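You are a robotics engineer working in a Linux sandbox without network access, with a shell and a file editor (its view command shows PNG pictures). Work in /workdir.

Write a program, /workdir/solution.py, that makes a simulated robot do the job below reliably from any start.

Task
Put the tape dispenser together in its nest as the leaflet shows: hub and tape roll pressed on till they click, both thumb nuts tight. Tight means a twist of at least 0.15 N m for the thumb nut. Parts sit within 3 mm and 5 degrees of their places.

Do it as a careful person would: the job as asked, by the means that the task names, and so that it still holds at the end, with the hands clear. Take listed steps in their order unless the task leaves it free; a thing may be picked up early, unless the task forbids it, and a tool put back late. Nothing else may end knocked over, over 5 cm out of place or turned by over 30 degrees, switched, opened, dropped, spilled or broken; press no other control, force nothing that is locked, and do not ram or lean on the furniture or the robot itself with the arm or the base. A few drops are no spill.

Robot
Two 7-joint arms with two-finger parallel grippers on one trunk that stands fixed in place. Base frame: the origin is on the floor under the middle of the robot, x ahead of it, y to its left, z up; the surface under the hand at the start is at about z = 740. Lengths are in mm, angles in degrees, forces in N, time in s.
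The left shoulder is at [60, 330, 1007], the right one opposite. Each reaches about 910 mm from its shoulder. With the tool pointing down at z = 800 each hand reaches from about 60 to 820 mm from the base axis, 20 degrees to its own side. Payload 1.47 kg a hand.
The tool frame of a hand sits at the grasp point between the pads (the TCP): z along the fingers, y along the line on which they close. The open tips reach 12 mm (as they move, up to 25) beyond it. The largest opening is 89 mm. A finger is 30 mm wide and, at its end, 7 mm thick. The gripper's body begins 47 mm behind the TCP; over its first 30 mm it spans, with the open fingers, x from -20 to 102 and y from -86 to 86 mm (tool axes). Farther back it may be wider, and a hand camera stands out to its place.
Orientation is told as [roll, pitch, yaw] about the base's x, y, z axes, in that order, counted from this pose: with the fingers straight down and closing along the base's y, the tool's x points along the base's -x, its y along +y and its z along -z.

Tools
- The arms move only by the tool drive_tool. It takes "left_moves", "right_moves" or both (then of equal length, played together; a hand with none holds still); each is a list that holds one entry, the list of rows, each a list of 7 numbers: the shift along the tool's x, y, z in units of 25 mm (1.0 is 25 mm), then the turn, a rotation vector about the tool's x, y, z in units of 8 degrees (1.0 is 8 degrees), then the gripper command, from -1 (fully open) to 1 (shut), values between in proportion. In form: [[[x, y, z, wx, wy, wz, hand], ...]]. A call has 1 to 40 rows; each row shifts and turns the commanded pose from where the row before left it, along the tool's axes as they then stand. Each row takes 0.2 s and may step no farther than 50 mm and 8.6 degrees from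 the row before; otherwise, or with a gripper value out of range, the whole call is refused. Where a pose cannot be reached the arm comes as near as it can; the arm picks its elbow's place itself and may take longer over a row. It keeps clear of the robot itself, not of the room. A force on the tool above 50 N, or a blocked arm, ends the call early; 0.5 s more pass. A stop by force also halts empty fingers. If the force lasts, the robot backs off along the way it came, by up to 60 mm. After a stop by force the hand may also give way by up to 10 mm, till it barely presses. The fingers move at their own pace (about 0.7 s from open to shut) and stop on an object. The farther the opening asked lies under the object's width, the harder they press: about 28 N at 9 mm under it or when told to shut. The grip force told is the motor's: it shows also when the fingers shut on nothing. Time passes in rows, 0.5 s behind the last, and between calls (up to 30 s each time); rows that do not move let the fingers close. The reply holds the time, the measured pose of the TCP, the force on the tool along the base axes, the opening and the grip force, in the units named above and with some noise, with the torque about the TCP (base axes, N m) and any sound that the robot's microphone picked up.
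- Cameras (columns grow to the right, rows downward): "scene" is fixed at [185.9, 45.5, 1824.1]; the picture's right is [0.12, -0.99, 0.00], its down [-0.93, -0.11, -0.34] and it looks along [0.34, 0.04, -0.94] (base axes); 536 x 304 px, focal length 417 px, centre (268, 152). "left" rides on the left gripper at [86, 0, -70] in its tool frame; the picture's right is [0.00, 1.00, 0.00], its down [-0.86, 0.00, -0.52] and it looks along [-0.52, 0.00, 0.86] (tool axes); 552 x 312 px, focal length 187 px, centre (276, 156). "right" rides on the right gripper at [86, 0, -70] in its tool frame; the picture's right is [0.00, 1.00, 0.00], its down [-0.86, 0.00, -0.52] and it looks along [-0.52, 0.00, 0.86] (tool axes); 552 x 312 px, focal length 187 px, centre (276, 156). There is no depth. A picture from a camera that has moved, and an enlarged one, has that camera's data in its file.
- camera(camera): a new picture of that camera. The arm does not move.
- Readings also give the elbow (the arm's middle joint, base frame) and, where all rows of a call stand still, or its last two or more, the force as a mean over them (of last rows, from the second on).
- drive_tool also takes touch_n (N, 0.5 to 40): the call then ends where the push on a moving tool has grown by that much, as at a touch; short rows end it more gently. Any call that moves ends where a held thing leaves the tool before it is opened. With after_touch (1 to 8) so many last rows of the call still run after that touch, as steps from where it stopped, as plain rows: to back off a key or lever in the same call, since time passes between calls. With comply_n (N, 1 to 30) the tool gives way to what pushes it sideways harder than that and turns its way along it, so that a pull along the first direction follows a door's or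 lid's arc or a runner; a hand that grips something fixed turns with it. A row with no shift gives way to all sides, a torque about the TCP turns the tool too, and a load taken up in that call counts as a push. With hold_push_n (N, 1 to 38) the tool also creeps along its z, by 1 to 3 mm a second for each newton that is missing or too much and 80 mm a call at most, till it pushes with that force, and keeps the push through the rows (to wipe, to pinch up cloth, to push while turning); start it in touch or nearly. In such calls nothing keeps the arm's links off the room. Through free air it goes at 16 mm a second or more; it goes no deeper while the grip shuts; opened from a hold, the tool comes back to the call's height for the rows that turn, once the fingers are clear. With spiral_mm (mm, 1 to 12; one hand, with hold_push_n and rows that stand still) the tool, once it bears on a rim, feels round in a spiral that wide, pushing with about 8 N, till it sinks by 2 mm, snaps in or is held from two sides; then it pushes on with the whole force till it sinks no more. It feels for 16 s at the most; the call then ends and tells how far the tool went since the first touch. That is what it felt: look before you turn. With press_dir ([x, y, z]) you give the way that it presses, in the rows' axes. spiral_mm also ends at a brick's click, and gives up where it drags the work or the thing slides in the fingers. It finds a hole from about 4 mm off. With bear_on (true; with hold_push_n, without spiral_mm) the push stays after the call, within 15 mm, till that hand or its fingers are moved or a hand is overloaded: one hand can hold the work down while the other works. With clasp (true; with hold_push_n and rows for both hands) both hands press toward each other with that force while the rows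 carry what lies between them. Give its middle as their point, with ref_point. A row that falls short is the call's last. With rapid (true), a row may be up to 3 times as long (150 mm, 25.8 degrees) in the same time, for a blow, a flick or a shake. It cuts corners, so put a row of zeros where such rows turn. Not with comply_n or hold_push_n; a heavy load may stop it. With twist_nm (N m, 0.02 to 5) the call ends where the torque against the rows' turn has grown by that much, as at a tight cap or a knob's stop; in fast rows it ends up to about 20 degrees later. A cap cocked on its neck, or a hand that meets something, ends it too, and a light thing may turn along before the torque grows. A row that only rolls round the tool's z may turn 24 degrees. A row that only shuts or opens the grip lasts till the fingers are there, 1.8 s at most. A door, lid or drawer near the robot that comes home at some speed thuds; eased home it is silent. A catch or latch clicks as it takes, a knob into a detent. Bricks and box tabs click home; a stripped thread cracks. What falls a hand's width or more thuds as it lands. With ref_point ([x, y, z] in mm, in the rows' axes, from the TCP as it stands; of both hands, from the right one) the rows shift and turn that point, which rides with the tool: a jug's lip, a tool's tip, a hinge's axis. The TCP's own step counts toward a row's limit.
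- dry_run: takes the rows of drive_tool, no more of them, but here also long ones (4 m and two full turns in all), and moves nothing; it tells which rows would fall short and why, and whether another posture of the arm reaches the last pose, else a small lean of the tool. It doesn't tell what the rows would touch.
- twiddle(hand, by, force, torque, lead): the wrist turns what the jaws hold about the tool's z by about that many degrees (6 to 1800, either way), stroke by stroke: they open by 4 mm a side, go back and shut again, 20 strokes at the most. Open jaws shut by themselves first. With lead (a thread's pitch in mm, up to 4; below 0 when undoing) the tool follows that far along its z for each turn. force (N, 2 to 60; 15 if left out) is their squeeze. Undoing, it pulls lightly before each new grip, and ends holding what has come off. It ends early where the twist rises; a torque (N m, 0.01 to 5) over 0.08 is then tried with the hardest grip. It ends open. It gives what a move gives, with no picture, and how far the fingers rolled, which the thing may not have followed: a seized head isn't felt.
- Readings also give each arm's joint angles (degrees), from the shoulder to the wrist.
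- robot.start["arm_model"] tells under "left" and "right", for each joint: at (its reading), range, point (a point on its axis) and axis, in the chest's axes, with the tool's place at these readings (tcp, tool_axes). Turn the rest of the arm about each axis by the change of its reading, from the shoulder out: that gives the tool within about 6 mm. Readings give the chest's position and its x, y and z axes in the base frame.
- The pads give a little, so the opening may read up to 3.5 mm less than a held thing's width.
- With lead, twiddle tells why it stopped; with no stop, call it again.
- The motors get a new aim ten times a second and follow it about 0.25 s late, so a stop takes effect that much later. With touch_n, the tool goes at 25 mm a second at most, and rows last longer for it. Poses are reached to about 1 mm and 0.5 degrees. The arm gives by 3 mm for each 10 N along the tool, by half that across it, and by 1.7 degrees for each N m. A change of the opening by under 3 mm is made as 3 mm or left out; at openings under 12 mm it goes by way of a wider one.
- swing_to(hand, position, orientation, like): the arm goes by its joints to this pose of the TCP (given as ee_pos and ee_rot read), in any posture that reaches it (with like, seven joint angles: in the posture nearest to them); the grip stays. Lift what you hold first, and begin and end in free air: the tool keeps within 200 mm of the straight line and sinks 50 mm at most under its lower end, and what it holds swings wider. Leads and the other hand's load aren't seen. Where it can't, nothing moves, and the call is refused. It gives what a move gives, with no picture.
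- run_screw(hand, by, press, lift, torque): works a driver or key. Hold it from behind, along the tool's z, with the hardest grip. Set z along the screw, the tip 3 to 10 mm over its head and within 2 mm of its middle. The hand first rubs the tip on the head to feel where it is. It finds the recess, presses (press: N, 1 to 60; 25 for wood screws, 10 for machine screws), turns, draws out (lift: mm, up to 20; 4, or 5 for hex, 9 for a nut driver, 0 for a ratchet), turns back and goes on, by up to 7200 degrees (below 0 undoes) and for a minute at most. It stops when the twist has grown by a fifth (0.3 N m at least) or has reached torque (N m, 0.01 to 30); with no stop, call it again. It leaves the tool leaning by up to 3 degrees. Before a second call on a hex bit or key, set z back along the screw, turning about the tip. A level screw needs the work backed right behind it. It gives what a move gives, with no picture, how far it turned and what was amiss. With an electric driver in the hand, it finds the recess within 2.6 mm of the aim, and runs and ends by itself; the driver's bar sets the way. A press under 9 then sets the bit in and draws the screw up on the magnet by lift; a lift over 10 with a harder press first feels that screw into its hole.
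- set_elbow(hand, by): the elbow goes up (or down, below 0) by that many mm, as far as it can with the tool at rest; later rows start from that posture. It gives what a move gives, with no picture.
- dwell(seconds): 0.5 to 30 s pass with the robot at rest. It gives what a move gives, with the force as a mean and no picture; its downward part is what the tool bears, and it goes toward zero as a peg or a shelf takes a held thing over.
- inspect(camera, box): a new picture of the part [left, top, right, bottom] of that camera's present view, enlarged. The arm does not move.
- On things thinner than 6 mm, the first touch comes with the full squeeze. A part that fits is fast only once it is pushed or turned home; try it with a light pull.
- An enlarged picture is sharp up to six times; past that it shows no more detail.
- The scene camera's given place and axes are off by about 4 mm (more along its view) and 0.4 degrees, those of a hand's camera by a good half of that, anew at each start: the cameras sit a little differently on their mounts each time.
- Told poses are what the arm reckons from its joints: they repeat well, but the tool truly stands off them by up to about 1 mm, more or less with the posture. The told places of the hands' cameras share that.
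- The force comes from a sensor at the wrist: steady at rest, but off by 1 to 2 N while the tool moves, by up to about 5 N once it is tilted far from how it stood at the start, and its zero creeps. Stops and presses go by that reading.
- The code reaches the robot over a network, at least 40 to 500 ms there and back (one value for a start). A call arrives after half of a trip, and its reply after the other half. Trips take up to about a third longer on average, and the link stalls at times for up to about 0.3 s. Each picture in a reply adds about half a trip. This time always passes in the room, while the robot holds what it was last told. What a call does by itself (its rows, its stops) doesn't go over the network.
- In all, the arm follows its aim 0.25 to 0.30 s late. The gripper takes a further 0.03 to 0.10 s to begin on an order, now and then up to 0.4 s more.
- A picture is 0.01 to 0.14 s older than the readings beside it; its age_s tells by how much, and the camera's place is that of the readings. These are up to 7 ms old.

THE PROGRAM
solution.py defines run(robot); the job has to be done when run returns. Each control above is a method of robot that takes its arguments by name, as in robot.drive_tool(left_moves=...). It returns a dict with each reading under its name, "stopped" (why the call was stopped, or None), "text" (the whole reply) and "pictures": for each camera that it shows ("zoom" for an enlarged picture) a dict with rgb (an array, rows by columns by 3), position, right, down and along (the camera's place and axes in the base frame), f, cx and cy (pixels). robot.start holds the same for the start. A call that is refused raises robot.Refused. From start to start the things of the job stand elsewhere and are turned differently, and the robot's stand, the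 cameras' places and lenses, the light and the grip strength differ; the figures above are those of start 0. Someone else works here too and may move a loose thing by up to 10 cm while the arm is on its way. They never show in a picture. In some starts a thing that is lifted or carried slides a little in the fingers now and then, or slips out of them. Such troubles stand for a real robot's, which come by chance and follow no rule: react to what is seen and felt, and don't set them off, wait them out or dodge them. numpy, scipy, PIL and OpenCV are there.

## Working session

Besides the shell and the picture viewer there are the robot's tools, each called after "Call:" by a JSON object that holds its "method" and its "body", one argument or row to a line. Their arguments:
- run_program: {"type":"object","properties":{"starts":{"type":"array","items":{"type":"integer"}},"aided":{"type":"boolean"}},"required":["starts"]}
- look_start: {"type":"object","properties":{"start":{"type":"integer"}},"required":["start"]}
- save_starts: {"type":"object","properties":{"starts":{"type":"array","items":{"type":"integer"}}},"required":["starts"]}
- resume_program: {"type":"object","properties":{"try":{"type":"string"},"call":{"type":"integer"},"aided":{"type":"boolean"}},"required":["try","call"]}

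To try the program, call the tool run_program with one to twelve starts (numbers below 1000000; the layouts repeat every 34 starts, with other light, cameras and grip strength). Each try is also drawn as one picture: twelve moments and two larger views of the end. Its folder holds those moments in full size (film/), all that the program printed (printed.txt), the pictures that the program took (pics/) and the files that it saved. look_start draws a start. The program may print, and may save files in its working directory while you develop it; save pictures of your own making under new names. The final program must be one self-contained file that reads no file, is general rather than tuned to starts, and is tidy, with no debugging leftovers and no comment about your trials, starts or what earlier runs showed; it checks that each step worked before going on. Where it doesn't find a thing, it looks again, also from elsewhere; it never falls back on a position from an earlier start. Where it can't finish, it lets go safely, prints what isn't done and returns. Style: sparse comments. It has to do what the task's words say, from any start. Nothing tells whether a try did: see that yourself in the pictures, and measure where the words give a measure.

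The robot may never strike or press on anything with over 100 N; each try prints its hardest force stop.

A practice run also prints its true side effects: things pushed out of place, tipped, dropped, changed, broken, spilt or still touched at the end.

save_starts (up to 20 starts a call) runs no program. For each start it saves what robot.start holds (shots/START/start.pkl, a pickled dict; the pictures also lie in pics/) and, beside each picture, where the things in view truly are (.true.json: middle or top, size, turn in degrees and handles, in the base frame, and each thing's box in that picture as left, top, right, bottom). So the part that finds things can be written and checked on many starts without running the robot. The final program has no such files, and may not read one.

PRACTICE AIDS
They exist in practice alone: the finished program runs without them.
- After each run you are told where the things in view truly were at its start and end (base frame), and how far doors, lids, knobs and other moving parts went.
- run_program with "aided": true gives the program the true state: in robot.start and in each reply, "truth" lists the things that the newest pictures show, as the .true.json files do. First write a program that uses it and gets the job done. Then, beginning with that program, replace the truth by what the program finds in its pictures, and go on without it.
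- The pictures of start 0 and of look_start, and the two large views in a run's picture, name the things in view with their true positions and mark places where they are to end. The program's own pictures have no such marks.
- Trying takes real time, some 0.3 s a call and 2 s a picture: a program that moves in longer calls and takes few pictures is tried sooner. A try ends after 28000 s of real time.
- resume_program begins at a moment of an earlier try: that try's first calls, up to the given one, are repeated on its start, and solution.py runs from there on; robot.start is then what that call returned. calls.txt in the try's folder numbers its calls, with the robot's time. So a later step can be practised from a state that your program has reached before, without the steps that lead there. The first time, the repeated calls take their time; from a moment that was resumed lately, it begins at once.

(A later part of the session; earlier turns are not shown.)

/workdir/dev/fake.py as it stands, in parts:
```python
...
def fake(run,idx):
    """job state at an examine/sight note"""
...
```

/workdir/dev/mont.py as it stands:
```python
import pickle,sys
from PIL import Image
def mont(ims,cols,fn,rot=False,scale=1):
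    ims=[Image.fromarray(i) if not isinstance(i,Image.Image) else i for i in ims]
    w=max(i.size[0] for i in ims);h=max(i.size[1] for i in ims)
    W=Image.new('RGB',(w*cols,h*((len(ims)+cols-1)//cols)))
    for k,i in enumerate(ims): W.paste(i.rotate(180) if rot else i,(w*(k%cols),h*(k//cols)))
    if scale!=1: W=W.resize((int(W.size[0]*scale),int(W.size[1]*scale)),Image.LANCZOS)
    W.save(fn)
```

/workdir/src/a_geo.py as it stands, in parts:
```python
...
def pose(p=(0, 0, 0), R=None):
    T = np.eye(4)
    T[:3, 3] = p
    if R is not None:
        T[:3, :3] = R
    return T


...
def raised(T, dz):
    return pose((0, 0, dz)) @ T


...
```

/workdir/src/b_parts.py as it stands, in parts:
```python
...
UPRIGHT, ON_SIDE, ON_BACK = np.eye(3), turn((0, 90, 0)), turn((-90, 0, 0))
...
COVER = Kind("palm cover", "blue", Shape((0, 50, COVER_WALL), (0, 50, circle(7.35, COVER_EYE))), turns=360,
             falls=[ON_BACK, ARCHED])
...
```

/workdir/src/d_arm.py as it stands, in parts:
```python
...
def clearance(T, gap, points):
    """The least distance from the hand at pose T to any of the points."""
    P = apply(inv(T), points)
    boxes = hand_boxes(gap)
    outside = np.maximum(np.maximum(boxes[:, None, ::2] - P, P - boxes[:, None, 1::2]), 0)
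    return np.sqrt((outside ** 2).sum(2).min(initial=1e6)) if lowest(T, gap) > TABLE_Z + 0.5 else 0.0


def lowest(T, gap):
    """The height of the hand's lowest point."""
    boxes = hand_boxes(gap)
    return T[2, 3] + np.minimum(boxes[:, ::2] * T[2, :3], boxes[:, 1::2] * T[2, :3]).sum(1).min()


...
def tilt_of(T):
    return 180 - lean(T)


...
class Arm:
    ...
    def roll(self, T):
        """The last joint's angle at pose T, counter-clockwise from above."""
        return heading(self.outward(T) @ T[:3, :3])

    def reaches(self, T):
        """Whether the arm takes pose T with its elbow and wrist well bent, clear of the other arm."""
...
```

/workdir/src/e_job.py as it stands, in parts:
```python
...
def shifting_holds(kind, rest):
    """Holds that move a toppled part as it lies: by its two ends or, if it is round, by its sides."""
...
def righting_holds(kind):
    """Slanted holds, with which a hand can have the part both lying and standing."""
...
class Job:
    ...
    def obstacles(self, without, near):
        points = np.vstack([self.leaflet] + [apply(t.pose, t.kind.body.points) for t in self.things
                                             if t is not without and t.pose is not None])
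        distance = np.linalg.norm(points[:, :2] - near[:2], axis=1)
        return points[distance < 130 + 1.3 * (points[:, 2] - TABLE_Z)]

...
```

```bash
cd /workdir && cat src/a_geo.py src/z_dev.py; cat dev/fake.py dev/t17.py dev/lg.sh dev/s.sh dev/ed.py
```

```text
from collections import namedtuple
from functools import cached_property
from itertools import groupby, product

import cv2
import numpy as np
from scipy.optimize import least_squares
from scipy.spatial.transform import Rotation

UP = np.array([0.0, 0.0, 1.0])


# ---------------------------------------------------------------- geometry

def turn(vector):
    """Rotation matrix of a rotation vector in degrees."""
    return cv2.Rodrigues(np.radians(np.asarray(vector, float)))[0]


def turn_vector(R):
    return np.degrees(Rotation.from_matrix(R).as_rotvec())


def pose(p=(0, 0, 0), R=None):
    T = np.eye(4)
    T[:3, 3] = p
    if R is not None:
        T[:3, :3] = R
    return T


def flat_pose(x, y, z, yaw=0.0):
    return pose((x, y, z), turn((0, 0, yaw)))


def inv(T):
    return pose(-T[:3, :3].T @ T[:3, 3], T[:3, :3].T)


def apply(T, P):
    return np.asarray(P, float) @ T[:3, :3].T + T[:3, 3]


def small_move(x):
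    return pose(x[:3], turn(x[3:6]))


def raised(T, dz):
    return pose((0, 0, dz)) @ T


def same(A, B):
    return np.allclose(A[:3, 3], B[:3, 3], atol=2) and np.allclose(A[:3, :3], B[:3, :3], atol=0.01)


def unit(v):
    return v / np.maximum(np.linalg.norm(v, axis=-1, keepdims=True), 1e-9)


def wrap(angle):
    return (angle + 180) % 360 - 180


def heading(v):
    return np.degrees(np.arctan2(v[1], v[0]))


def lean(T):
    return np.degrees(np.arccos(np.clip(T[2, 2], -1, 1)))


def toppled(T):
    return lean(T) > 55


def angle_between(A, B):
    return np.degrees(np.arccos(np.clip(((A[:3, :3] * B[:3, :3]).sum() - 1) / 2, -1, 1)))


def distance_to(points, p):
    """The least distance, seen from above, from p to the points."""
    return np.linalg.norm(np.reshape(points, (-1, 3))[:, :2] - p[:2], axis=1).min(initial=np.inf)


def steps(first, last, step):
    return np.linspace(first, last, int(np.ceil(abs(last - first) / step)) + 1)


def arc(r, a0, a1, n, at=(0, 0)):
    a = np.radians(np.linspace(a0, a1, n))
    return np.c_[at[0] + r * np.cos(a), at[1] + r * np.sin(a)]


def circle(r, at=(0, 0), n=32):
    return arc(r * (1 + 3.3 / n ** 2), 0, 360, n + 1, at)[:-1]


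def box(x0, x1, y0, y1):
    return np.array([[x0, y0], [x1, y0], [x1, y1], [x0, y1]], float)


def grown(loop, by):
    d = unit(np.roll(loop, -1, 0) - loop)
    n = np.c_[d[:, 1], -d[:, 0]]
    m = np.roll(n, 1, 0)
    return loop + by * (n + m) / (1 + (n * m).sum(1))[:, None]


class Shape:
    """A union of upright prisms, each (bottom, top, outline, *holes), all loops counter-clockwise."""

    def __init__(self, *prisms):
        self.source = prisms
        self.prisms = []
        for z0, z1, outline, *holes in prisms:
            loops = [np.asarray(outline, float)] + [np.asarray(h, float)[::-1] for h in holes]
            a, b, before = (np.vstack([np.roll(loop, k, 0) for loop in loops]) for k in (0, -1, 1))
            self.prisms.append((z0, z1, a, b, before))
        self.corners = np.vstack([np.c_[p, np.full(len(p), z)] for z0, z1, a, b, _ in self.prisms
                                  for p, z in ((a, z0), (b, z0), (a, z1), (b, z1))])

    def __add__(self, other):
        return Shape(*self.source, *other.source)

    def hit(self, eye, P, reach):
        """Whether the rays from eye to P, followed to `reach` times their length, meet the shape."""
        D = P - eye
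        dz = np.where(np.abs(D[:, 2]) < 1e-9, 1e-9, D[:, 2])
        out = np.zeros(len(P), bool)
        for z0, z1, a, b, _ in self.prisms:
            ta, tb = (z0 - eye[2]) / dz, (z1 - eye[2]) / dz
            t0, t1 = np.maximum(np.minimum(ta, tb), 0), np.minimum(np.maximum(ta, tb), reach)
            k = np.flatnonzero((t1 > t0) & ~out)
            d = D[k, :2]
            across = np.c_[-d[:, 1], d[:, 0]]
            A, B = a - eye[:2], b - eye[:2]
            sa, sb = across @ A.T, across @ B.T
            i, j = np.nonzero((sa > 0) != (sb > 0))
            w = (sa[i, j] / (sa[i, j] - sb[i, j]))[:, None]
            t = ((A[j] * (1 - w) + B[j] * w) * d[i]).sum(1) / (d[i] ** 2).sum(1)
            early = np.bincount(i, t <= t0[k][i], len(k))
            within = np.bincount(i, (t > t0[k][i]) & (t < t1[k][i]), len(k))
            out[k] = (early % 2 == 1) | (within > 0)
        return out

    def outline(self, eye, step):
        """Points of the outline as seen from eye, with the outward direction and the tangent at each."""
        first, second, base = [], [], 0
        for z0, z1, a, b, before in self.prisms:
            n = len(a)
            to_eye = eye[:2] - a
            front, front_before = (to_eye[:, 0] * d[:, 1] > to_eye[:, 1] * d[:, 0] for d in (b - a, a - before))
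            for keep, i, j in ((front != (eye[2] < z0), 0, 1), (front != (eye[2] > z1), 2, 3),
                               (front != front_before, 0, 2)):
                k = base + np.flatnonzero(keep)
                first.append(k + i * n)
                second.append(k + j * n)
            base += 4 * n
        i, j = np.concatenate(first), np.concatenate(second)
        length = np.linalg.norm(self.corners[j] - self.corners[i], axis=1)
        ends = np.cumsum(length)
        s = np.arange(step / 2, ends[-1], step)
        k = np.searchsorted(ends, s)
        i, j, t = i[k], j[k], (1 - (ends[k] - s) / length[k])[:, None]
        along = self.corners[j] - self.corners[i]
        P = self.corners[i] + t * along
        N = unit(np.cross(along, P - eye))
        N[self.hit(eye, P + 0.05 * N, 9)] *= -1
        keep = ~(self.hit(eye, P + 0.05 * N, 9) | self.hit(eye, P + 0.8 * N, 9))
        return P[keep], N[keep], unit(along[keep])

    def paint(self, canvas, pixels):
        """Fill the shape's picture, given the pixel of each of its corners."""
        pixels = np.round(pixels * 16).astype(np.int32)
        for _, _, *loops in self.source:
            ends = np.cumsum([len(loop) for loop in loops])
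            own, pixels = pixels[:4 * ends[-1]].reshape(4, -1, 2), pixels[4 * ends[-1]:]
            cv2.fillPoly(canvas, np.split(own[2], ends[:-1]), 1, shift=4)
            for side in own[[0, 1, 3, 2]].transpose(1, 0, 2).copy():
                cv2.fillConvexPoly(canvas, side, 1, shift=4)

    @cached_property
    def points(self):
        """Points spread over the walls and tops."""
        out = []
        for z0, z1, a, b, _ in self.prisms:
            rim = np.vstack([np.linspace(p, q, int(np.hypot(*(q - p)) / 3) + 1, False) for p, q in zip(a, b)])
            out += [np.c_[rim, np.full(len(rim), z)] for z in np.linspace(z1, z0, int((z1 - z0) / 10) + 2)]
            (x0, y0), (x1, y1) = a.min(0), a.max(0)
            grid = np.mgrid[x0:x1:5, y0:y1:5, z1:z1 + 0.5].reshape(3, -1).T
            out.append(grid[self.hit(UP * 1e4, grid - 0.01 * UP, 1)])
        return np.vstack(out)


import warnings; warnings.simplefilter("ignore")
import pickle as _pk, traceback as _tb, time as _time
_LOG, _NOTES, _TRUTH = [], [], {}
def _fmt(x):
    if isinstance(x, np.ndarray) and x.shape == (4, 4):
        return '<%.1f %.1f %.1f|%.1f %.1f %.1f>' % (*x[:3, 3], *Rotation.from_matrix(x[:3, :3]).as_euler('xyz', degrees=True))
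    if isinstance(x, (np.ndarray, list, tuple)): return '[' + ' '.join(_fmt(y) for y in x) + ']'
    if isinstance(x, (float, np.floating)): return '%.2f' % x
    return str(x)
_init = View.__init__
def _init2(self, picture, *a, **k):
    _init(self, picture, *a, **k); self.picture = picture
View.__init__ = _init2
def note(*a, views=None, items=(), **k):
    _LOG.append('# ' + ' '.join(_fmt(x) for x in a) + (' @%d' % len(_NOTES) if views else ''))
    if views:
        _NOTES.append(dict(tag=a[0], views=[(v.picture, v.mount.copy(), [(T, s.source) for T, s in v.covers]) for v in views],
                           items=[(T, kind.name) for T, kind in items], **k))
class _Spy:
    def __init__(s, r): s.r, s.start, s.Refused, s.n = r, r.start, r.Refused, 0
    def __getattr__(s, name):
        def call(**k):
            s.n += 1
            a = ' '.join('%s=%s' % (q, len(v[0]) if q.endswith('moves') else _fmt(v)) for q, v in k.items())
            try: r = getattr(s.r, name)(**k)
            except s.Refused as e:
                _LOG.append('%d %s %s REFUSED %s' % (s.n, name, a, e)); raise
            h = k.get('hand') or k.get('camera') or ('left' if 'left_moves' in k else 'right')
            keys = set(r)
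            extra = [l for l in r['text'].splitlines() if not l.startswith(('left joints allow', 'right joints allow', 'left_', 'right_', 't:', 'chest', 'truth', 'stops so far'))]
            extra = ['TOUCH' if 'changed by as much as was asked' in l else l for l in extra]
            _LOG.append('%d %s %s -> t=%s %s | %s' % (s.n, name, a, r.get('t'), ' '.join(str(r.get(h + '_' + q)).replace(' ', '') for q in ('ee_pos', 'ee_rot', 'contact_force', 'wrist_torque', 'finger_gap', 'joint angles')) if name not in ('inspect', 'camera') else '', ' / '.join(extra) if name not in ('inspect', 'camera') else ''))
            for t in r.get('truth') or []:
                key = (t['name'], tuple(t['centre']), t['tilt'], t['yaw'])
                if key not in _TRUTH:
                    _TRUTH[key] = 1; _LOG.append('  truth %s %s tilt %s yaw %s' % key)
            return r
        return call
_run = run
def run(robot):
    t0 = _time.process_time()
    try: _run(_Spy(robot))
    except Exception:
        _LOG.append(_tb.format_exc()); print(_LOG[-1][-500:])
    _LOG.append('# cpu %.0f' % (_time.process_time() - t0))
    open('log.txt', 'w').write('\n'.join(_LOG) + '\n'); _pk.dump(_NOTES, open('notes.pkl', 'wb'))
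from show import *
import lib
lib.note=lambda *a,**k:None
class R:
    start=pickle.load(open('/workdir/shots/0/start.pkl','rb')); Refused=KeyError
def fake(run,idx):
    """job state at an examine/sight note"""
    N=load(run); job=Job(R); job.leaflet=find_leaflet([mk(v) for v in N[0]['views'][:8]])
    n=[n for n in N[:idx+1] if n['tag'] in('search','survey')][-1]
    T,k=N[idx]['items'][0]; thing=[t for t in job.things if t.kind.name==k][-1]
    for P,q in n['items']:
        next(t for t in job.things if t.kind.name==q and t.pose is None).pose=P
    if idx: thing.pose=T
    for t in job.parts: t.fitted=t.pose is not None and same(t.pose,job.seat(t))
    return job,thing
from fake import *
N=load('027_start90'); job,t=fake('027_start90',33)
vs=[mk(N[i]['views'][0]) for i in (31,32)]
F=detect_fallen(vs,COVER,[],job.leaflet)
for q,T in F: print(q,apply(T,COVER.middle),T[2,:3])
q,T=fit_freely(COVER,max(F,key=lambda f:f[0])[1],[mk(v) for v in N[33]['views']]); print(q,apply(T,COVER.middle),T[2,:3])
t.pose=T
for k in range(3):
    t0=time.time(); p=job.relay(t,raised(job.seat(t),10)); print(time.time()-t0,p and (p.cost,p.arm.side,p.grip.point,tilt_of(p.start@p.hold),tilt_of(p.goal@p.hold),p.goal[:3,3],p.goal[2,:3]))
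    t.pose=p.goal
    if np.allclose(p.goal[2,:3],ON_END[2]): break
#!/bin/sh
# usage: lg.sh run pattern
grep -hE "$2" /workdir/runs/$1*/log.txt | sed 's/drive_tool //; s/_moves//' | sed -E 's/ \[[^ ]*\] \| / | /; s/-0\.0([ |>])/0\1/g; s/([ |<])0\.0([ |>])/\10\2/g' | cut -c1-${3:-200}
#!/bin/sh
python /workdir/dev/sum.py "$@" | sed -E 's/(<thud>)? ![a-z]* arm was stopped: DROPPED!/!/g; s/\?{6,}/?+/g' | cut -c1-900
def sub(path, a, b, new):
    path='/workdir/src/'+path; s=open(path).read(); assert s.count(a)==1,(a,s.count(a)); i=s.index(a); j=s.index(b,i+1) if b else len(s); open(path,'w').write(s[:i]+new+s[j:])
def rep(path,a,b):
    path='/workdir/src/'+path; s=open(path).read(); assert s.count(a)==1,(a,s.count(a)); open(path,'w').write(s.replace(a,b))
A,B,C,D,E,Z='a_geo.py','b_parts.py','c_vision.py','d_arm.py','e_job.py','z_dev.py'
```

```bash
cd /workdir && cat src/c_vision.py; dev/lg.sh 028_start98 'examine|TROUBLE|search|Lost' 160 | tail -30
```

```text
# ---------------------------------------------------------------- vision

def colour_masks(rgb):
    """Sorts the pixels by hue, which glare leaves alone."""
    r, g, b = cv2.split(rgb)
    across, along = 0.866 * (g - b), r - (g + b) / 2
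    hue = (np.degrees(np.arctan2(across, along)) + 30) % 360 - 30
    chroma, value = np.hypot(across, along), rgb.max(2)
    vivid = chroma > 0.15 * value + 5
    teal = vivid & (np.abs(hue - 186) < 12)
    table_hue = np.median(hue[teal]) if teal.mean() > 0.05 else 186
    masks = {"table": vivid & (np.abs(hue - table_hue) < 12),
             "orange": vivid & (hue > -8) & (hue < 22),
             "wood": vivid & (hue >= 22) & (hue < 47),
             "yellow": (chroma > 0.06 * value + 12) & (hue >= 47) & (hue < 70),
             "blue": (chroma > 0.25 * value + 12) & (hue >= table_hue + 14) & (hue < 260)}
    masks["grey"] = ~np.any(list(masks.values()), 0)
    return {name: mask.astype(np.float32) for name, mask in masks.items()}


def sample(image, pixels, how=cv2.INTER_LINEAR):
    pixels = pixels.astype(np.float32)
    return cv2.remap(image, pixels[..., 0], pixels[..., 1], how)


class View:
    """A picture with its camera. `mount` corrects the told camera pose; `covers` are the (pose, shape) in the way."""

    def __init__(self, picture, mount, covers=()):
        self.rgb = cv2.GaussianBlur(np.asarray(picture["rgb"], np.float32), (0, 0), 0.7)
        self.masks = colour_masks(self.rgb)
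        self.size = np.array(self.rgb.shape[1::-1])
        self.f, self.centre = picture["f"], np.array([picture["cx"], picture["cy"]]) - 0.5
        self.told, self.mount, self.covers = camera_pose(picture), mount, list(covers)

    @property
    def camera(self):
        return self.told @ small_move(self.mount)

    def project(self, P):
        Q = apply(inv(self.camera), P)
        return Q[..., :2] / np.maximum(Q[..., 2:], 1) * self.f + self.centre

    def on_level(self, pixels, z):
        camera = self.camera
        flat = (np.asarray(pixels, float) - self.centre) / self.f
        rays = flat @ camera[:3, :2].T + camera[:3, 2]
        return camera[:3, 3] + rays * (z - camera[2, 3]) / np.minimum(rays[..., 2:], -0.05)

    def shows(self, P, margin=3):
        pixels = self.project(P)
        seen = ((pixels > margin) & (pixels < self.size - 1 - margin)).all(1)
        for T, shape in self.covers:
            seen &= ~shape.hit(apply(inv(T), self.camera[:3, 3]), apply(inv(T), P), 1)
        return seen

    @cached_property
    def grain_lines(self):
        """At each pixel the doubled angle of the edge there as a vector, short where it is faint."""
        gx, gy = (cv2.Sobel(self.rgb, -1, *order) for order in ((1, 0), (0, 1)))
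        xx, yy, xy = (cv2.GaussianBlur(g.sum(2), (0, 0), 1) for g in (gx * gx, gy * gy, gx * gy))
        return np.dstack([xx - yy, 2 * xy]) / (xx + yy + 4 * np.median(xx + yy) + 1)[..., None]

    def trace(self, T, shape):
        """The shape's outline where it is in view: points, outward directions, their pixels and pixels per mm."""
        step = np.clip(np.ptp(shape.corners, axis=0).max() / 30, 0.5, 3)
        P, N, along = shape.outline(apply(inv(T), self.camera[:3, 3]), step)
        P, N, along = apply(T, P), N @ T[:3, :3].T, along @ T[:3, :3].T
        seen = self.shows(P)
        P, N, along = P[seen], N[seen], along[seen]
        pixels = self.project(P)
        outward, tangent = (self.project(P + 0.1 * N) - pixels) * 10, unit(self.project(P + 0.1 * along) - pixels)
        return P, N, pixels, outward - tangent * (outward * tangent).sum(1)[:, None]

    def edges(self, T, shape, inside, reach):
        """Looks for the shape's outline up to `reach` mm from where pose T puts it. Gives, for each outline point
        in view, the point, its outward direction, how far outward the edge is (nan if none) and a pixel's size."""
        P, N, pixels, outward = self.trace(T, shape)
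        grain = 1 / np.linalg.norm(outward, axis=1)
        if not len(P):
            return P, N, grain, grain
        coloured = inside in self.masks
        half = int(np.clip((reach if coloured else min(reach, 1.2)) / np.median(grain), 2, 60)) + 2
        s = np.arange(-half, half + 0.1, 0.5)
        lines = np.clip(pixels[:, None] + s[:, None] * unit(outward)[:, None], 0, self.size - 1)
        rgb = sample(self.rgb, lines, cv2.INTER_CUBIC)
        change = rgb[:, :-2] - rgb[:, 2:]
        if not coloured:
            drop = change @ (0.7, 0.3, 0) * inside if inside else 0.7 * np.linalg.norm(change, axis=2)
        elif reach > 1:
            member = sample(self.masks[inside], lines)
            drop = 5 * (member[:, :-2] - member[:, 2:])
        else:
            member = sample(self.masks[inside], lines)
            contrast = np.array([[1.0, 0, 0]]) if inside == "wood" else unit(rgb[:, 0] - rgb[:, -1])
            drop = (change * contrast[:, None]).sum(2)
            drop *= (member[:, :len(s) // 2].max(1) > 0.5)[:, None] & (member[:, -1:] < 0.5)
        peaks = (drop[:, 1:-1] >= np.maximum(drop[:, :-2], drop[:, 2:])) & (drop[:, 1:-1] > 1.5)
        merit = peaks * np.sqrt(np.abs(drop[:, 1:-1])) * (1 - 0.6 * np.abs(s[2:-2]) / half)
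        k = merit.argmax(1) + 1
        a, b, c = (drop[np.arange(len(k)), k + j] for j in (-1, 0, 1))
        shift = 0.25 * (a - c) / np.minimum(a - 2 * b + c, -1e-6)
        return P, N, np.where(peaks.any(1), (s[k + 1] + shift) * grain, np.nan), grain


def camera_pose(picture):
    u, _, v = np.linalg.svd(np.array([picture["right"], picture["down"], picture["along"]], float).T)
    return pose(picture["position"], u @ v)


def edge_rows(view, T, marks, reach):
    """Edge measurements of one view: points, directions, offsets, weights, and the share that fits."""
    P, N, off, grain = (np.concatenate(x) for x in zip(*[view.edges(T, *mark, reach) for mark in marks]))
    found = np.isfinite(off)
    share = np.sum(np.abs(off[found]) < 0.3 + 0.7 * grain[found]) / max(len(off), 30)
    P, N, off, grain = P[found], N[found], off[found], grain[found]
    return P, N, off, np.sqrt(16 / max(len(off), 32)) / (0.1 + 0.2 * grain), share


def agreement(marks, T, view, moves=np.eye(4)[None]):
    """How well the marks run along the view's edges after each of the moves, up to 1."""
    P, _, _, outward = (np.concatenate(x) for x in zip(*[view.trace(T, shape) for shape, _ in marks]))
    if len(P) < 10:
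        return np.zeros(len(moves))
    u, v = unit(outward).T
    lines = sample(view.grain_lines, view.project(P @ moves[:, :3, :3].transpose(0, 2, 1) + moves[:, None, :3, 3]))
    return (lines[..., 0] @ (u * u - v * v) + lines[..., 1] @ (2 * u * v)) / len(P)


def leverage(P, N, frame):
    """How far each point moves along N for a small move (mm, degrees) of `frame` along and about its own axes."""
    N = N @ frame[:3, :3]
    return np.c_[N, np.radians(np.cross(apply(inv(frame), P), N))]


def robust_step(J, off, weight, so_far, spread, reach):
    step = np.zeros(J.shape[1])
    for scale in (reach, reach / 2, reach / 3, reach / 3):
        w = weight / np.sqrt(1 + ((off - J @ step) / scale) ** 2)
        A, b = np.vstack([J * w[:, None], np.diag(1 / spread)]), np.r_[off * w, -so_far / spread]
        step = np.linalg.lstsq(A, b, rcond=None)[0]
    return step


def grid(*spans):
    """All small moves within the spans (mm along, then degrees about three axes), given as (span, step) or 0."""
    axes = [np.arange(-span[0], span[0] + 1e-6, span[1]) if span else [0] for span in (spans + (0,) * 6)[:6]]
    return np.stack(np.meshgrid(*axes), -1).reshape(-1, 6)


def fit(marks, T, views, spread, reach=2, frame=None, tries=None):
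    """Moves pose T till the marks lie on the views' edges, starting from the best of `tries`. `spread` is how far
    it is likely off along and about the axes of `frame`. Gives the pose and how well it agrees with each view."""
    frame = T if frame is None else frame
    local, spread, x = inv(frame) @ T, np.maximum(spread, 1e-3), np.zeros(6)
    if tries is not None:
        moves = np.tile(np.eye(4), (len(tries), 1, 1))
        moves[:, :3, 3], moves[:, :3, :3] = tries[:, :3], Rotation.from_rotvec(tries[:, 3:], degrees=True).as_matrix()
        scores = sum(agreement(marks, T, view, frame @ moves @ inv(frame)) for view in views)
        x += tries[np.argmax(scores - 0.005 * np.log1p((tries / spread) ** 2).sum(1))]
    for reach in [r for r in (reach, reach, reach / 2, reach / 4) if r > 1] + [1, 0.7, 0.7]:
        moved = frame @ small_move(x)
        rows = [edge_rows(view, moved @ local, marks, reach)[:4] for view in views]
        P, N, off, weight = (np.concatenate(r) for r in zip(*rows))
        x += robust_step(leverage(P, N, moved), off, weight / max(reach / 2, 1), x, np.hypot(spread, x / 2), reach)
    T = frame @ small_move(x) @ local
    return T, np.concatenate([agreement(marks, T, view) for view in views])


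def calibrate(mount, nest, views):
    """Finds, from views of the nest, how a camera truly sits (into `mount`) and where the nest is."""
    spread, x = np.array([2.5, 2.5, 2.5, 0.25, 0.25, 0.25, 20, 20, 1e-3, 1e-3, 1e-3, 10]), np.zeros(12)
    for reach in (10, 6, 3, 1, 0.7, 0.7):
        T, rows = nest @ small_move(x[6:]), []
        for view in views:
            P, N, off, weight, _ = edge_rows(view, T, NEST.marks, reach)
            rows.append((np.c_[-leverage(P, N, view.camera), leverage(P, N, T)], off, weight))
        x += robust_step(*(np.concatenate(r) for r in zip(*rows)), x, spread, reach)
        mount[:] = x[:6]
    return nest @ small_move(x[6:])


def match_patch(view, mask, kind, patch, at, poses):
    """Slides the patch, in each pose, over the mask around a point: the best score and pose."""
    cell, play = np.clip(kind.radius / 40, 0.6, 3), 0.6 * kind.radius
    eye, z = view.camera[:3, 3], at[2]
    slant = np.hypot(*(at - eye)[:2]) / (eye[2] - z)
    inner, extra = int((kind.radius + slant * kind.height + 8) / cell), int(play / cell)
    offsets = np.arange(-inner - extra, inner + extra + 1) * cell
    pixels = view.project(at + np.stack(np.meshgrid(offsets, offsets, [0]), -1)[:, :, 0])
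    picture = sample(mask - 0.4, pixels) + 0.4
    best = (-1, None)
    for T in poses:
        rays = apply(T, patch.corners) - eye
        shadow = eye[:2] + rays[:, :2] * (z - eye[2]) / rays[:, 2:]
        centring = at[:2] - (shadow.min(0) + shadow.max(0)) / 2
        inside = np.zeros((2 * inner + 1,) * 2, np.float32)
        patch.paint(inside, (shadow + centring - at[:2]) / cell + inner)
        around = cv2.dilate(inside, cv2.getStructuringElement(cv2.MORPH_ELLIPSE, (13, 13)))
        around -= cv2.dilate(inside, np.ones((3, 3)))
        scores = cv2.matchTemplate(picture, inside / inside.sum() - around / around.sum(), cv2.TM_CCORR)
        _, score, _, where = cv2.minMaxLoc(cv2.GaussianBlur(scores, (3, 3), 0))
        if score > best[0]:
            best = (score, pose((*(centring + (np.array(where) - extra) * cell), 0)) @ T)
    return best


def detect(view, kind):
    """Things of that kind standing on the table in the view, as (quality, pose)."""
    eye, z = view.camera[:3, 3], TABLE_Z + kind.patch.corners[:, 2].mean()
    mask = cv2.morphologyEx(view.masks[kind.colour], cv2.MORPH_OPEN, np.ones((3, 3)))
    loops, _ = cv2.findContours(mask.astype(np.uint8), cv2.RETR_LIST, cv2.CHAIN_APPROX_SIMPLE)
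    span = np.ptp(kind.patch.corners[:, :2], axis=0).max() / 2
    found = []
    for loop in loops:
        if cv2.contourArea(loop, True) > -12:
            continue
        (x, y), radius = cv2.minEnclosingCircle(view.on_level(loop[:, 0], z)[:, :2].astype(np.float32))
        if not 0.65 * span < radius < 2.2 * kind.radius or np.hypot(x - eye[0], y - eye[1]) > 1.6 * (eye[2] - z):
            continue
        at = np.array([x, y, z])
        poses = [kind.lying(UPRIGHT, at, yaw) for yaw in range(0, kind.turns or 1, 10)]
        score, T = match_patch(view, view.masks[kind.colour], kind, kind.patch, at, poses)
        if score > 0.3:
            tilt = 15 if kind is PLATE else 0
            spread = (9, 9, 8 if tilt else 0, tilt, tilt, 9 if kind.turns else 0)
            T, (match,) = fit(kind.marks, T, [view], spread, 6, tries=None if kind.turns else grid((6, 1), (6, 1)))
            found.append((match * score ** 0.3 * view.shows(apply(T, kind.patch.corners)).mean(), T))
    return found


def fit_freely(kind, T, views):
    """Fits a part that may lie anyhow, by random tries that close in on it. Lying flat is preferred, best
    on the table or the nest's board. Gives the quality and the pose."""
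    rng, spread, marks = np.random.default_rng(0), np.array([3, 3, 6, 15, 15, 5]), kind.marks_at(T)
    for scale in (2, 1.2, 0.6):
        tries = rng.normal(size=(2000, 6)) * rng.random((2000, 1)) * spread * scale
        T, match = fit(marks, T, views, spread, 3, pose(apply(T, kind.middle)), tries)
    middle, options = apply(T, kind.middle), [(match.mean() - 0.08, T)]
    rest, axis = kind.rest_at(T), 2 if toppled(T) else 0
    top = middle if toppled(T) else middle + T[:3, 2] * kind.height / 2
    flat = kind.lying(rest, top, heading(T[:, axis]) - heading(rest[:, axis]))
    for floor, play in ((0, 0), (12, 0), (middle[2] - apply(flat, kind.middle)[2], 4)):
        tries = grid((3, 1), (3, 1), (play, 2))
        T, match = fit(marks, raised(flat, floor), views, (2, 2, play, 0, 0, 3), 2, pose(middle), tries)
        options.append((match.mean() - 0.01 * play, T))
    quality, T = max(options, key=lambda option: option[0])
    points = apply(T, kind.patch.points)
    if kind.colour != "grey":
        quality *= min(5 * np.mean([sample(v.masks[kind.colour], v.project(points)[None]) for v in views]), 1)
    return quality * (points[:, 2].min() > TABLE_Z - 6), T


def blobs(view, mask, kind):
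    """Points just over the table behind which the mask has a blob of about that kind's size, the clearest first."""
    size = (0.75 if kind is TAPE else 0.45) * kind.radius * view.f / (view.camera[2, 3] - TABLE_Z)
    near, far = (cv2.GaussianBlur(mask, (0, 0), k * size, borderType=cv2.BORDER_CONSTANT) for k in (1, 2.5))
    response = near - 0.7 * far
    v, u = np.nonzero((response == cv2.dilate(response, np.ones((15, 15)))) & (response > 0.06))
    order = np.argsort(-response[v, u])
    return view.on_level(np.c_[u, v][order], TABLE_Z + min(kind.middle[2], 0.5 * kind.radius))


def detect_fallen(views, kind, others, leaflet):
    """Parts of that kind in the last view that lie any way up or on other things, as (quality, pose).
    The earlier views tell their height. `others` are the known (pose, shape) of like colour."""
    view, found = views[-1], []
    known = np.zeros(view.size[::-1], np.float32)
    for T, shape in others:
        shape.paint(known, view.project(apply(T, shape.corners)))
    mask = view.masks[kind.colour] * (1 - 0.7 * cv2.dilate(known, np.ones((3, 3))))
    eye = view.camera[:3, 3]
    spots = [at for at in blobs(view, mask, kind) if view.shows(at[None])[0] and not behind(leaflet, eye, at)]
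    for at, rest in product(spots[:4], kind.rests):
        patch, span = (kind.patch, kind.turns or 1) if rest is UPRIGHT else (kind.body, 360)
        score, T = match_patch(view, mask, kind, patch, at, [kind.lying(rest, at, yaw) for yaw in range(0, span, 10)])
        middle = apply(T, kind.middle)
        seeing = [other for other in views if other.shows(middle[None], 10)[0]][-4:]
        if score > 0.25 and len(seeing) > 1:
            ray = np.r_[unit(eye - middle), 0, 0, 0]
            tries = np.vstack([grid((4.5, 1.5), (4.5, 1.5)) + s * ray for s in range(0, 100, 3)])
            T, _ = fit(kind.marks_at(T), T, seeing, (4, 4, 10, 0, 0, 5), 3, pose(middle), tries)
            found.append(fit_freely(kind, T, seeing))
    return found


def find_leaflet(views):
    """Points on the leaflet, which leans back from a line behind which no view shows the table."""
    cells = np.stack(np.meshgrid(steps(700, 1000, 4), steps(-520, 520, 4), [TABLE_Z]), -1)[:, :, 0]
    seen = np.array([view.shows(cells.reshape(-1, 3)).reshape(cells.shape[:2]) for view in views])
    bare = seen & [sample(view.masks["table"], view.project(cells)) > 0.5 for view in views]
    picture = np.float32(seen.any(0) - 2 * bare.any(0))
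    x, y = np.meshgrid(steps(-60, 60, 4), steps(-260, 260, 4))
    options = []
    for yaw in range(-9, 10):
        depth = x + y * np.radians(yaw)
        foot = (np.abs(depth) < 24) * np.where((depth > 0) & (np.abs(y) < LEAFLET_WIDTH / 2), 1, -1)
        _, score, _, (i, j) = cv2.minMaxLoc(cv2.matchTemplate(picture, np.float32(foot), cv2.TM_CCORR))
        options.append((score, *(cells[j, i] + (60, 260, 0)), yaw))
    return apply(flat_pose(*max(options)[1:]), LEAFLET)


def behind(points, eye, p):
    """Whether p, seen from eye, lies on or behind the surface that the points make up."""
    ray = unit(p - eye)
    return np.any((np.linalg.norm(np.cross(points - p, ray), axis=1) < 8) & ((points - p) @ ray < 0))
# TROUBLE the left arm was stopped: stopped in row 4 (left hand): the held thing left the tool; the commanded pose is now the measured one 
# search rubber roller 510 350 @21
# examine rubber roller 0.92 <486.3 367.9 740.0|0 0 -2.4> @22
# TROUBLE the left arm was stopped: stopped in row 9 (left hand): the held thing left the tool; the commanded pose is now the measured one 
# search palm cover 770 150 @29
# search palm cover 640 150 @30
# search palm cover 770 50 @31
# examine palm cover 0.90 <769.2 150.4 758.0|-90.0 0 -104.0> @32
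# TROUBLE no hand can take the palm cover 
# search palm cover 770 150 @33
# search palm cover 770 50 @34
# examine palm cover 0.90 <769.2 150.5 758.0|-90.0 0 -104.0> @35
# TROUBLE no hand can take the palm cover 
# search palm cover 770 150 @36
# search palm cover 770 50 @37
# examine palm cover 0.90 <769.2 150.3 758.0|-90.0 0 -104.0> @38
# TROUBLE no hand can take the palm cover 
# search palm cover 770 150 @39
# search palm cover 770 50 @40
# examine palm cover 0.90 <769.2 150.3 758.0|-90.0 0 -104.0> @41
# TROUBLE no hand can take the palm cover 
# Lost: no hand can take the palm cover
```

```bash
cd /workdir && ls runs/028_start98* | head -30; cat dev/show.py dev/lib.py dev/sum.py
```

```text
calls.txt
film
film.png
log.txt
notes.pkl
pics
printed.txt
solution.py
from lib import *
KN={k.name:k for k in KINDS}
def load(run):
    N=pickle.load(open(glob.glob(f'/workdir/runs/{run}*/notes.pkl')[0] if '_' not in run else f'/workdir/runs/{run}/notes.pkl','rb'))
    return N
def mk(v): return View(v[0],v[1],[(T,Shape(*s)) for T,s in v[2]])
if __name__=='__main__':
    N=load(sys.argv[1]); ims=[]
    for i in sys.argv[2].split(','):
        n=N[int(i)]
        for v in n['views']:
            v=mk(v); ims.append(draw(v,[(T,m[0]) for T,k in n['items'] for m in KN[k].marks]+[(T,Shape(*s)) for T,s in n.get('shapes',[])],k=1,step=.7 if n['tag']=='post' else 2,gain=float(sys.argv[3]) if len(sys.argv)>3 else 1))
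    mont(ims,min(3,len(ims)),'/workdir/dev/a.png')
import glob,pickle,sys,time
for _f in sorted(glob.glob('/workdir/src/[a-y]_*.py')): exec(compile(open(_f).read(),_f,'exec'))
from mont import mont
np.set_printoptions(precision=2,suppress=True,linewidth=170)
TN={'dispenser frame':FRAME,'guide sleeve':SLEEVE,'rubber roller':ROLLER,'palm cover':COVER,'side plate':PLATE,'roll hub':HUB,'spare tape roll':TAPE,'thumb nut':NUT,'plate rest':REST}
def draw(view,items,k=2,step=1.5,gain=1):
    im=cv2.resize(np.clip(view.rgb*gain,0,255).astype(np.uint8),None,fx=k,fy=k,interpolation=cv2.INTER_CUBIC)
    for T,sh in items:
        P=apply(T,sh.outline(apply(inv(T),view.camera[:3,3]),step)[0])
        ok=view.shows(P)
        for (u,v),o in zip((view.project(P)+.5)*k,ok):
            if 0<=u<im.shape[1] and 0<=v<im.shape[0]: im[int(v),int(u)]=(255,0,0) if o else (255,0,255)
    return im
import re,sys,glob
for f in sorted(sum([glob.glob(f'/workdir/runs/{a}*/log.txt') for a in sys.argv[1:]],[]),key=lambda f:(f[14:17],int(f[23:-8]))):
    out=''
    for l in open(f):
        a=l.split()
        if l.startswith('# plan'):
            m=re.match(r'# plan (.*?) (relay|flip|) ([\d.]+) (\w+) \S+ ([\d.]+)',l); out+=' '+m[1].split()[-1].upper()+('*' if m[2] else '')+m[4][0]+('%.0f'%float(m[5]) if float(m[5])>1 else '')
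        elif l.startswith('# TROUBLE'): out+=' !'+re.sub(r'the |; the comm.*|.* arm was stopped: stopped in row \d+ \(\w+ hand\): ','',l[10:].strip())+'!'
        elif l.startswith('# search'): out+='?'
        elif l.startswith('# examine'): out+='{%s z%.0f}'%(lambda m:(m[1],float(m[2])))(re.search(r' (-?[\d.]+) <\S+ \S+ ([\d.]+)',l))
        elif l.startswith('# Lost'): out+=' ###'+l[2:90].strip()
        elif l.startswith('# down'): out+='.'
        elif l.startswith('# spiral'): out+='@'
        elif l.startswith('# cover'): out+='(%s)'%re.search(r'(\S+)>',l)[1]
        elif l.startswith('# stroke') and a[4]=='False': out+=' %.0f'%float(a[2])
        elif l.startswith('# in hand'):
            v=[float(x) for x in re.findall(r'-?[\d.]+',l)[:7]]
            if abs(v[2])>2.2 or abs(v[4])>2 or v[6]<0.6: out+='[z%.0f p%.0f m%.1f]'%(v[2],v[4],v[6])
        elif l.startswith('# confirm'):
            v=[float(x) for x in re.findall(r'-?[\d.]+',l)[:7]]
            if v[6]<0.6: out+='[conf%.2f]'%v[6]
        elif re.match(r'\S*(Error|Lost|Trouble|Refused)',l): out+=' ###'+l.strip()[:90]
        if 'heard' in l and 'snap' not in l and l[0]!='#': out+='<%s>'%re.search(r'heard: (\w+)',l)[1]
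        if 'passed its limit' in l and l[0]!='#': out+='<FORCE>'
    print(f[14:-8].replace('_start',':'),out)
```

View /workdir/runs/028_start98/film.png

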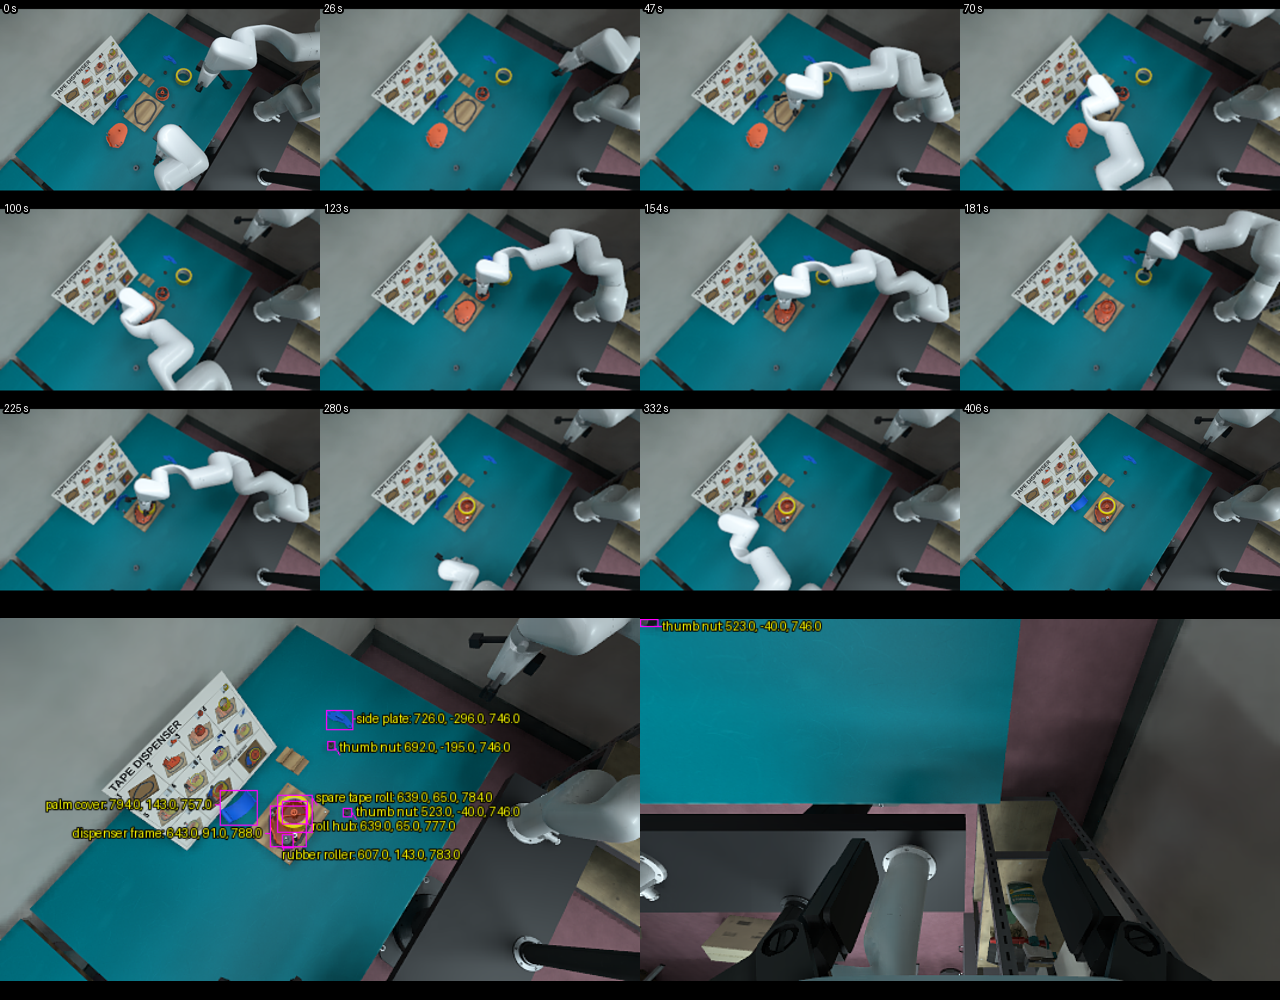

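```bash
cd /workdir && dev/lg.sh 028_start98 '.' 230 | grep -B14 -A3 'stopped in row 9' | head -40
```

```text
236 camera camera=left -> t=None  | 
# sight palm cover <788.1 130.4 739.8|0 0 -80.3> <0 -0.6 -0.2|0 0 -0.2> [0.93 0.87] @28
# spot palm cover 0.75 <787.9 131.0 740.0|0 0 -79.3>
237 left=3 touch_n=10 -> t=336.2 [797.4,151.8,836.4] [-0.1,28.0,114.8] [-0.4,0.7,0.0] [-0.09,-0.06,0.0] 22.4 | 
238 left=2 -> t=337.2 [797.4,151.7,833.6] [-0.1,28.0,114.8] [-0.2,0.8,0.0] [-0.09,-0.03,0.0] 22.4 | 
239 left=2 -> t=338.3 [796.7,151.2,831.2] [-0.1,28.0,114.8] [0.0,0.7,0.2] [-0.07,0.01,-0.02] 22.4 | 
240 left=2 -> t=339.3 [797.6,151.6,828.1] [-0.1,28.0,114.8] [0.1,1.0,0.1] [-0.12,0.02,-0.02] 22.4 | 
# settled [-0.31 -0.25 -0.00] [0.04 -0.64 0.00]
241 left=6 touch_n=4.00 -> t=341.1 [797.6,151.3,810.7] [-0.1,28.0,114.8] [0.3,1.2,0.0] [-0.16,0.03,-0.05] 22.4 | 
242 left=1 -> t=342.3 [797.6,151.3,810.7] [-0.1,28.0,114.8] [0.3,1.5,0.0] [-0.17,0.02,-0.06] 3.1 | 
  truth palm cover (787.0, 130.0, 765.0) tilt 0 yaw -86.0
# closed 3.10 <-0.6 0.3 0.7|-0.2 0 0.1>
243 left=5 -> t=343.9 [797.4,151.3,822.9] [-0.1,28.0,114.8] [0.2,0.9,-0.2] [-0.11,0.02,-0.05] 3.1 | 
  truth palm cover (787.0, 130.0, 777.0) tilt 0 yaw -86.0
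244 left=25 -> t=346.5 [719.3,144.4,913.1] [-0.1,26.5,118.9] [0.0,0.7,0.0] [-0.09,0.01,-0.03] 0 | heard: thud / stopped in row 9 (left hand): the held thing left the tool; the commanded pose is now the measured one
  truth palm cover (794.0, 143.0, 757.0) tilt 90 yaw -104.0
# TROUBLE the left arm was stopped: stopped in row 9 (left hand): the held thing left the tool; the commanded pose is now the measured one 
245 left=1 -> t=347.9 [719.5,144.4,913.2] [-0.1,26.5,118.9] [0.1,0.7,-0.1] [-0.09,0.01,-0.03] 88.9 | 
246 left=16 -> t=351.8 [705.4,150.0,1000.4] [0.0,15.0,-179.9] [-0.4,0.1,0.5] [0.0,-0.04,0.01] 88.9 | 
247 inspect camera=left box=[127 13 425 181] -> t=None  | 
```

```bash
cd /workdir/dev && cat > t19.py <<'EOF'
from fake import *
job,t=fake('028_start98',32)
print(job.leaflet.min(0))
here=job.obstacles(t,t.pose[:3,3])
for name,H in (('right',righting_holds(COVER)),('shift',shifting_holds(COVER,ON_BACK)[:24])):
  for c,g,h in H:
    T=t.pose@h
    print(name,T[:3,3],T[:3,2],'tilt %.0f'%tilt_of(T),[(a.reaches(T),a.reaches(raised(T,82)),round(a.roll(T))) for a in job.arms],'%.1f'%clearance(T,g.width+7,here),'%.1f'%lowest(T,g.width+7))
EOF
python t19.py
```

```text
[826.25 -93.19 740.  ]
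right [808.19 101.35 753.36] [-0.78 -0.16  0.6 ] tilt 127 [(False, False, 158), (False, False, -98)] 0.0 516.9
right [810.39 100.05 754.64] [-0.86 -0.08  0.5 ] tilt 120 [(False, False, 150), (False, False, -80)] 0.0 545.7
right [811.87  98.73 756.24] [-0.92 -0.01  0.39] tilt 113 [(False, False, 138), (False, False, -66)] 0.0 575.6
right [803.28  84.1  784.41] [-0.59  0.52 -0.62] tilt 51 [(False, False, 14), (False, False, -27)] 0.0 753.6
right [800.32  84.51 784.96] [-0.46  0.54 -0.71] tilt 45 [(False, False, 13), (False, False, -27)] 0.0 753.6
right [797.48  85.24 784.93] [-0.33  0.54 -0.77] tilt 39 [(False, False, 12), (False, False, -27)] 0.0 753.5
right [794.88  86.13 784.51] [-0.22  0.54 -0.81] tilt 36 [(False, False, 12), (False, False, -28)] 0.0 753.5
right [803.89  84.07 784.21] [-0.61  0.51 -0.6 ] tilt 53 [(False, False, -166), (False, False, 153)] 0.0 753.6
right [806.44  84.19 782.94] [-0.73  0.48 -0.5 ] tilt 60 [(False, False, -164), (False, False, 153)] 0.0 753.6
right [808.38  84.67 781.33] [-0.81  0.44 -0.39] tilt 67 [(False, False, -162), (False, False, 151)] 0.0 742.7
right [807.63 101.61 753.16] [-0.76 -0.18  0.62] tilt 129 [(False, False, -21), (False, False, 78)] 0.0 506.4
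right [804.83 102.63 752.62] [-0.66 -0.26  0.71] tilt 135 [(False, False, -17), (False, False, 62)] 0.0 485.5
right [801.98 103.32 752.65] [-0.55 -0.32  0.77] tilt 141 [(False, False, -15), (False, False, 51)] 0.0 472.3
right [799.26 103.75 753.07] [-0.45 -0.37  0.81] tilt 144 [(False, False, -14), (False, False, 45)] 0.0 465.2
shift [788.23 123.14 765.62] [ 0.  0. -1.] tilt 0 [(False, False, -88), (False, False, -136)] 0.0 744.2
shift [788.23 123.14 765.62] [ 0.  0. -1.] tilt 0 [(False, False, 92), (False, False, 44)] 0.0 744.2
shift [797.95 162.23 765.62] [ 0.  0. -1.] tilt 0 [(False, False, -91), (False, False, -138)] 0.0 744.2
shift [797.95 162.23 765.62] [ 0.  0. -1.] tilt 0 [(False, False, 89), (False, False, 42)] 0.0 744.2
shift [783.86 105.57 772.61] [ 0.  0. -1.] tilt 0 [(False, False, -87), (False, False, -135)] 1.8 751.2
shift [783.86 105.57 772.61] [ 0.  0. -1.] tilt 0 [(False, False, 93), (False, False, 45)] 1.8 751.2
shift [801.85 177.93 767.4 ] [ 0.  0. -1.] tilt 0 [(False, False, -92), (False, False, -138)] 0.0 746.0
shift [801.85 177.93 767.4 ] [ 0.  0. -1.] tilt 0 [(False, False, 88), (False, False, 42)] 0.0 746.0
shift [788.56 124.46 767.88] [-0.04 -0.17 -0.98] tilt 10 [(False, False, -91), (False, False, -137)] 0.0 744.2
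shift [787.9  121.81 767.88] [ 0.04  0.17 -0.98] tilt 10 [(False, False, -85), (False, False, -133)] 0.0 744.2
shift [787.9  121.81 767.88] [ 0.04  0.17 -0.98] tilt 10 [(False, False, 95), (False, False, 47)] 0.0 744.2
shift [788.56 124.46 767.88] [-0.04 -0.17 -0.98] tilt 10 [(False, False, 89), (False, False, 43)] 0.0 744.2
shift [798.27 163.55 767.88] [-0.04 -0.17 -0.98] tilt 10 [(False, False, -94), (False, False, -139)] 0.0 744.2
shift [797.62 160.91 767.88] [ 0.04  0.17 -0.98] tilt 10 [(False, False, -88), (False, False, -135)] 0.0 744.2
shift [797.62 160.91 767.88] [ 0.04  0.17 -0.98] tilt 10 [(False, False, 92), (False, False, 45)] 0.0 744.2
shift [798.27 163.55 767.88] [-0.04 -0.17 -0.98] tilt 10 [(False, False, 86), (False, False, 41)] 0.0 744.2
shift [784.19 106.89 774.87] [-0.04 -0.17 -0.98] tilt 10 [(False, False, -90), (False, False, -137)] 1.9 751.2
shift [783.54 104.25 774.87] [ 0.04  0.17 -0.98] tilt 10 [(False, False, -84), (False, False, -132)] 5.2 751.2
shift [783.54 104.25 774.87] [ 0.04  0.17 -0.98] tilt 10 [(False, False, 96), (False, False, 48)] 5.2 751.2
shift [784.19 106.89 774.87] [-0.04 -0.17 -0.98] tilt 10 [(False, False, 90), (False, False, 43)] 1.9 751.2
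shift [802.18 179.26 769.66] [-0.04 -0.17 -0.98] tilt 10 [(False, False, -96), (False, False, -140)] 0.0 746.0
shift [801.52 176.61 769.66] [ 0.04  0.17 -0.98] tilt 10 [(False, False, -89), (False, False, -136)] 0.0 746.0
shift [801.52 176.61 769.66] [ 0.04  0.17 -0.98] tilt 10 [(False, False, 91), (False, False, 44)] 0.0 746.0
shift [802.18 179.26 769.66] [-0.04 -0.17 -0.98] tilt 10 [(False, False, 84), (False, False, 40)] 0.0 746.0
```

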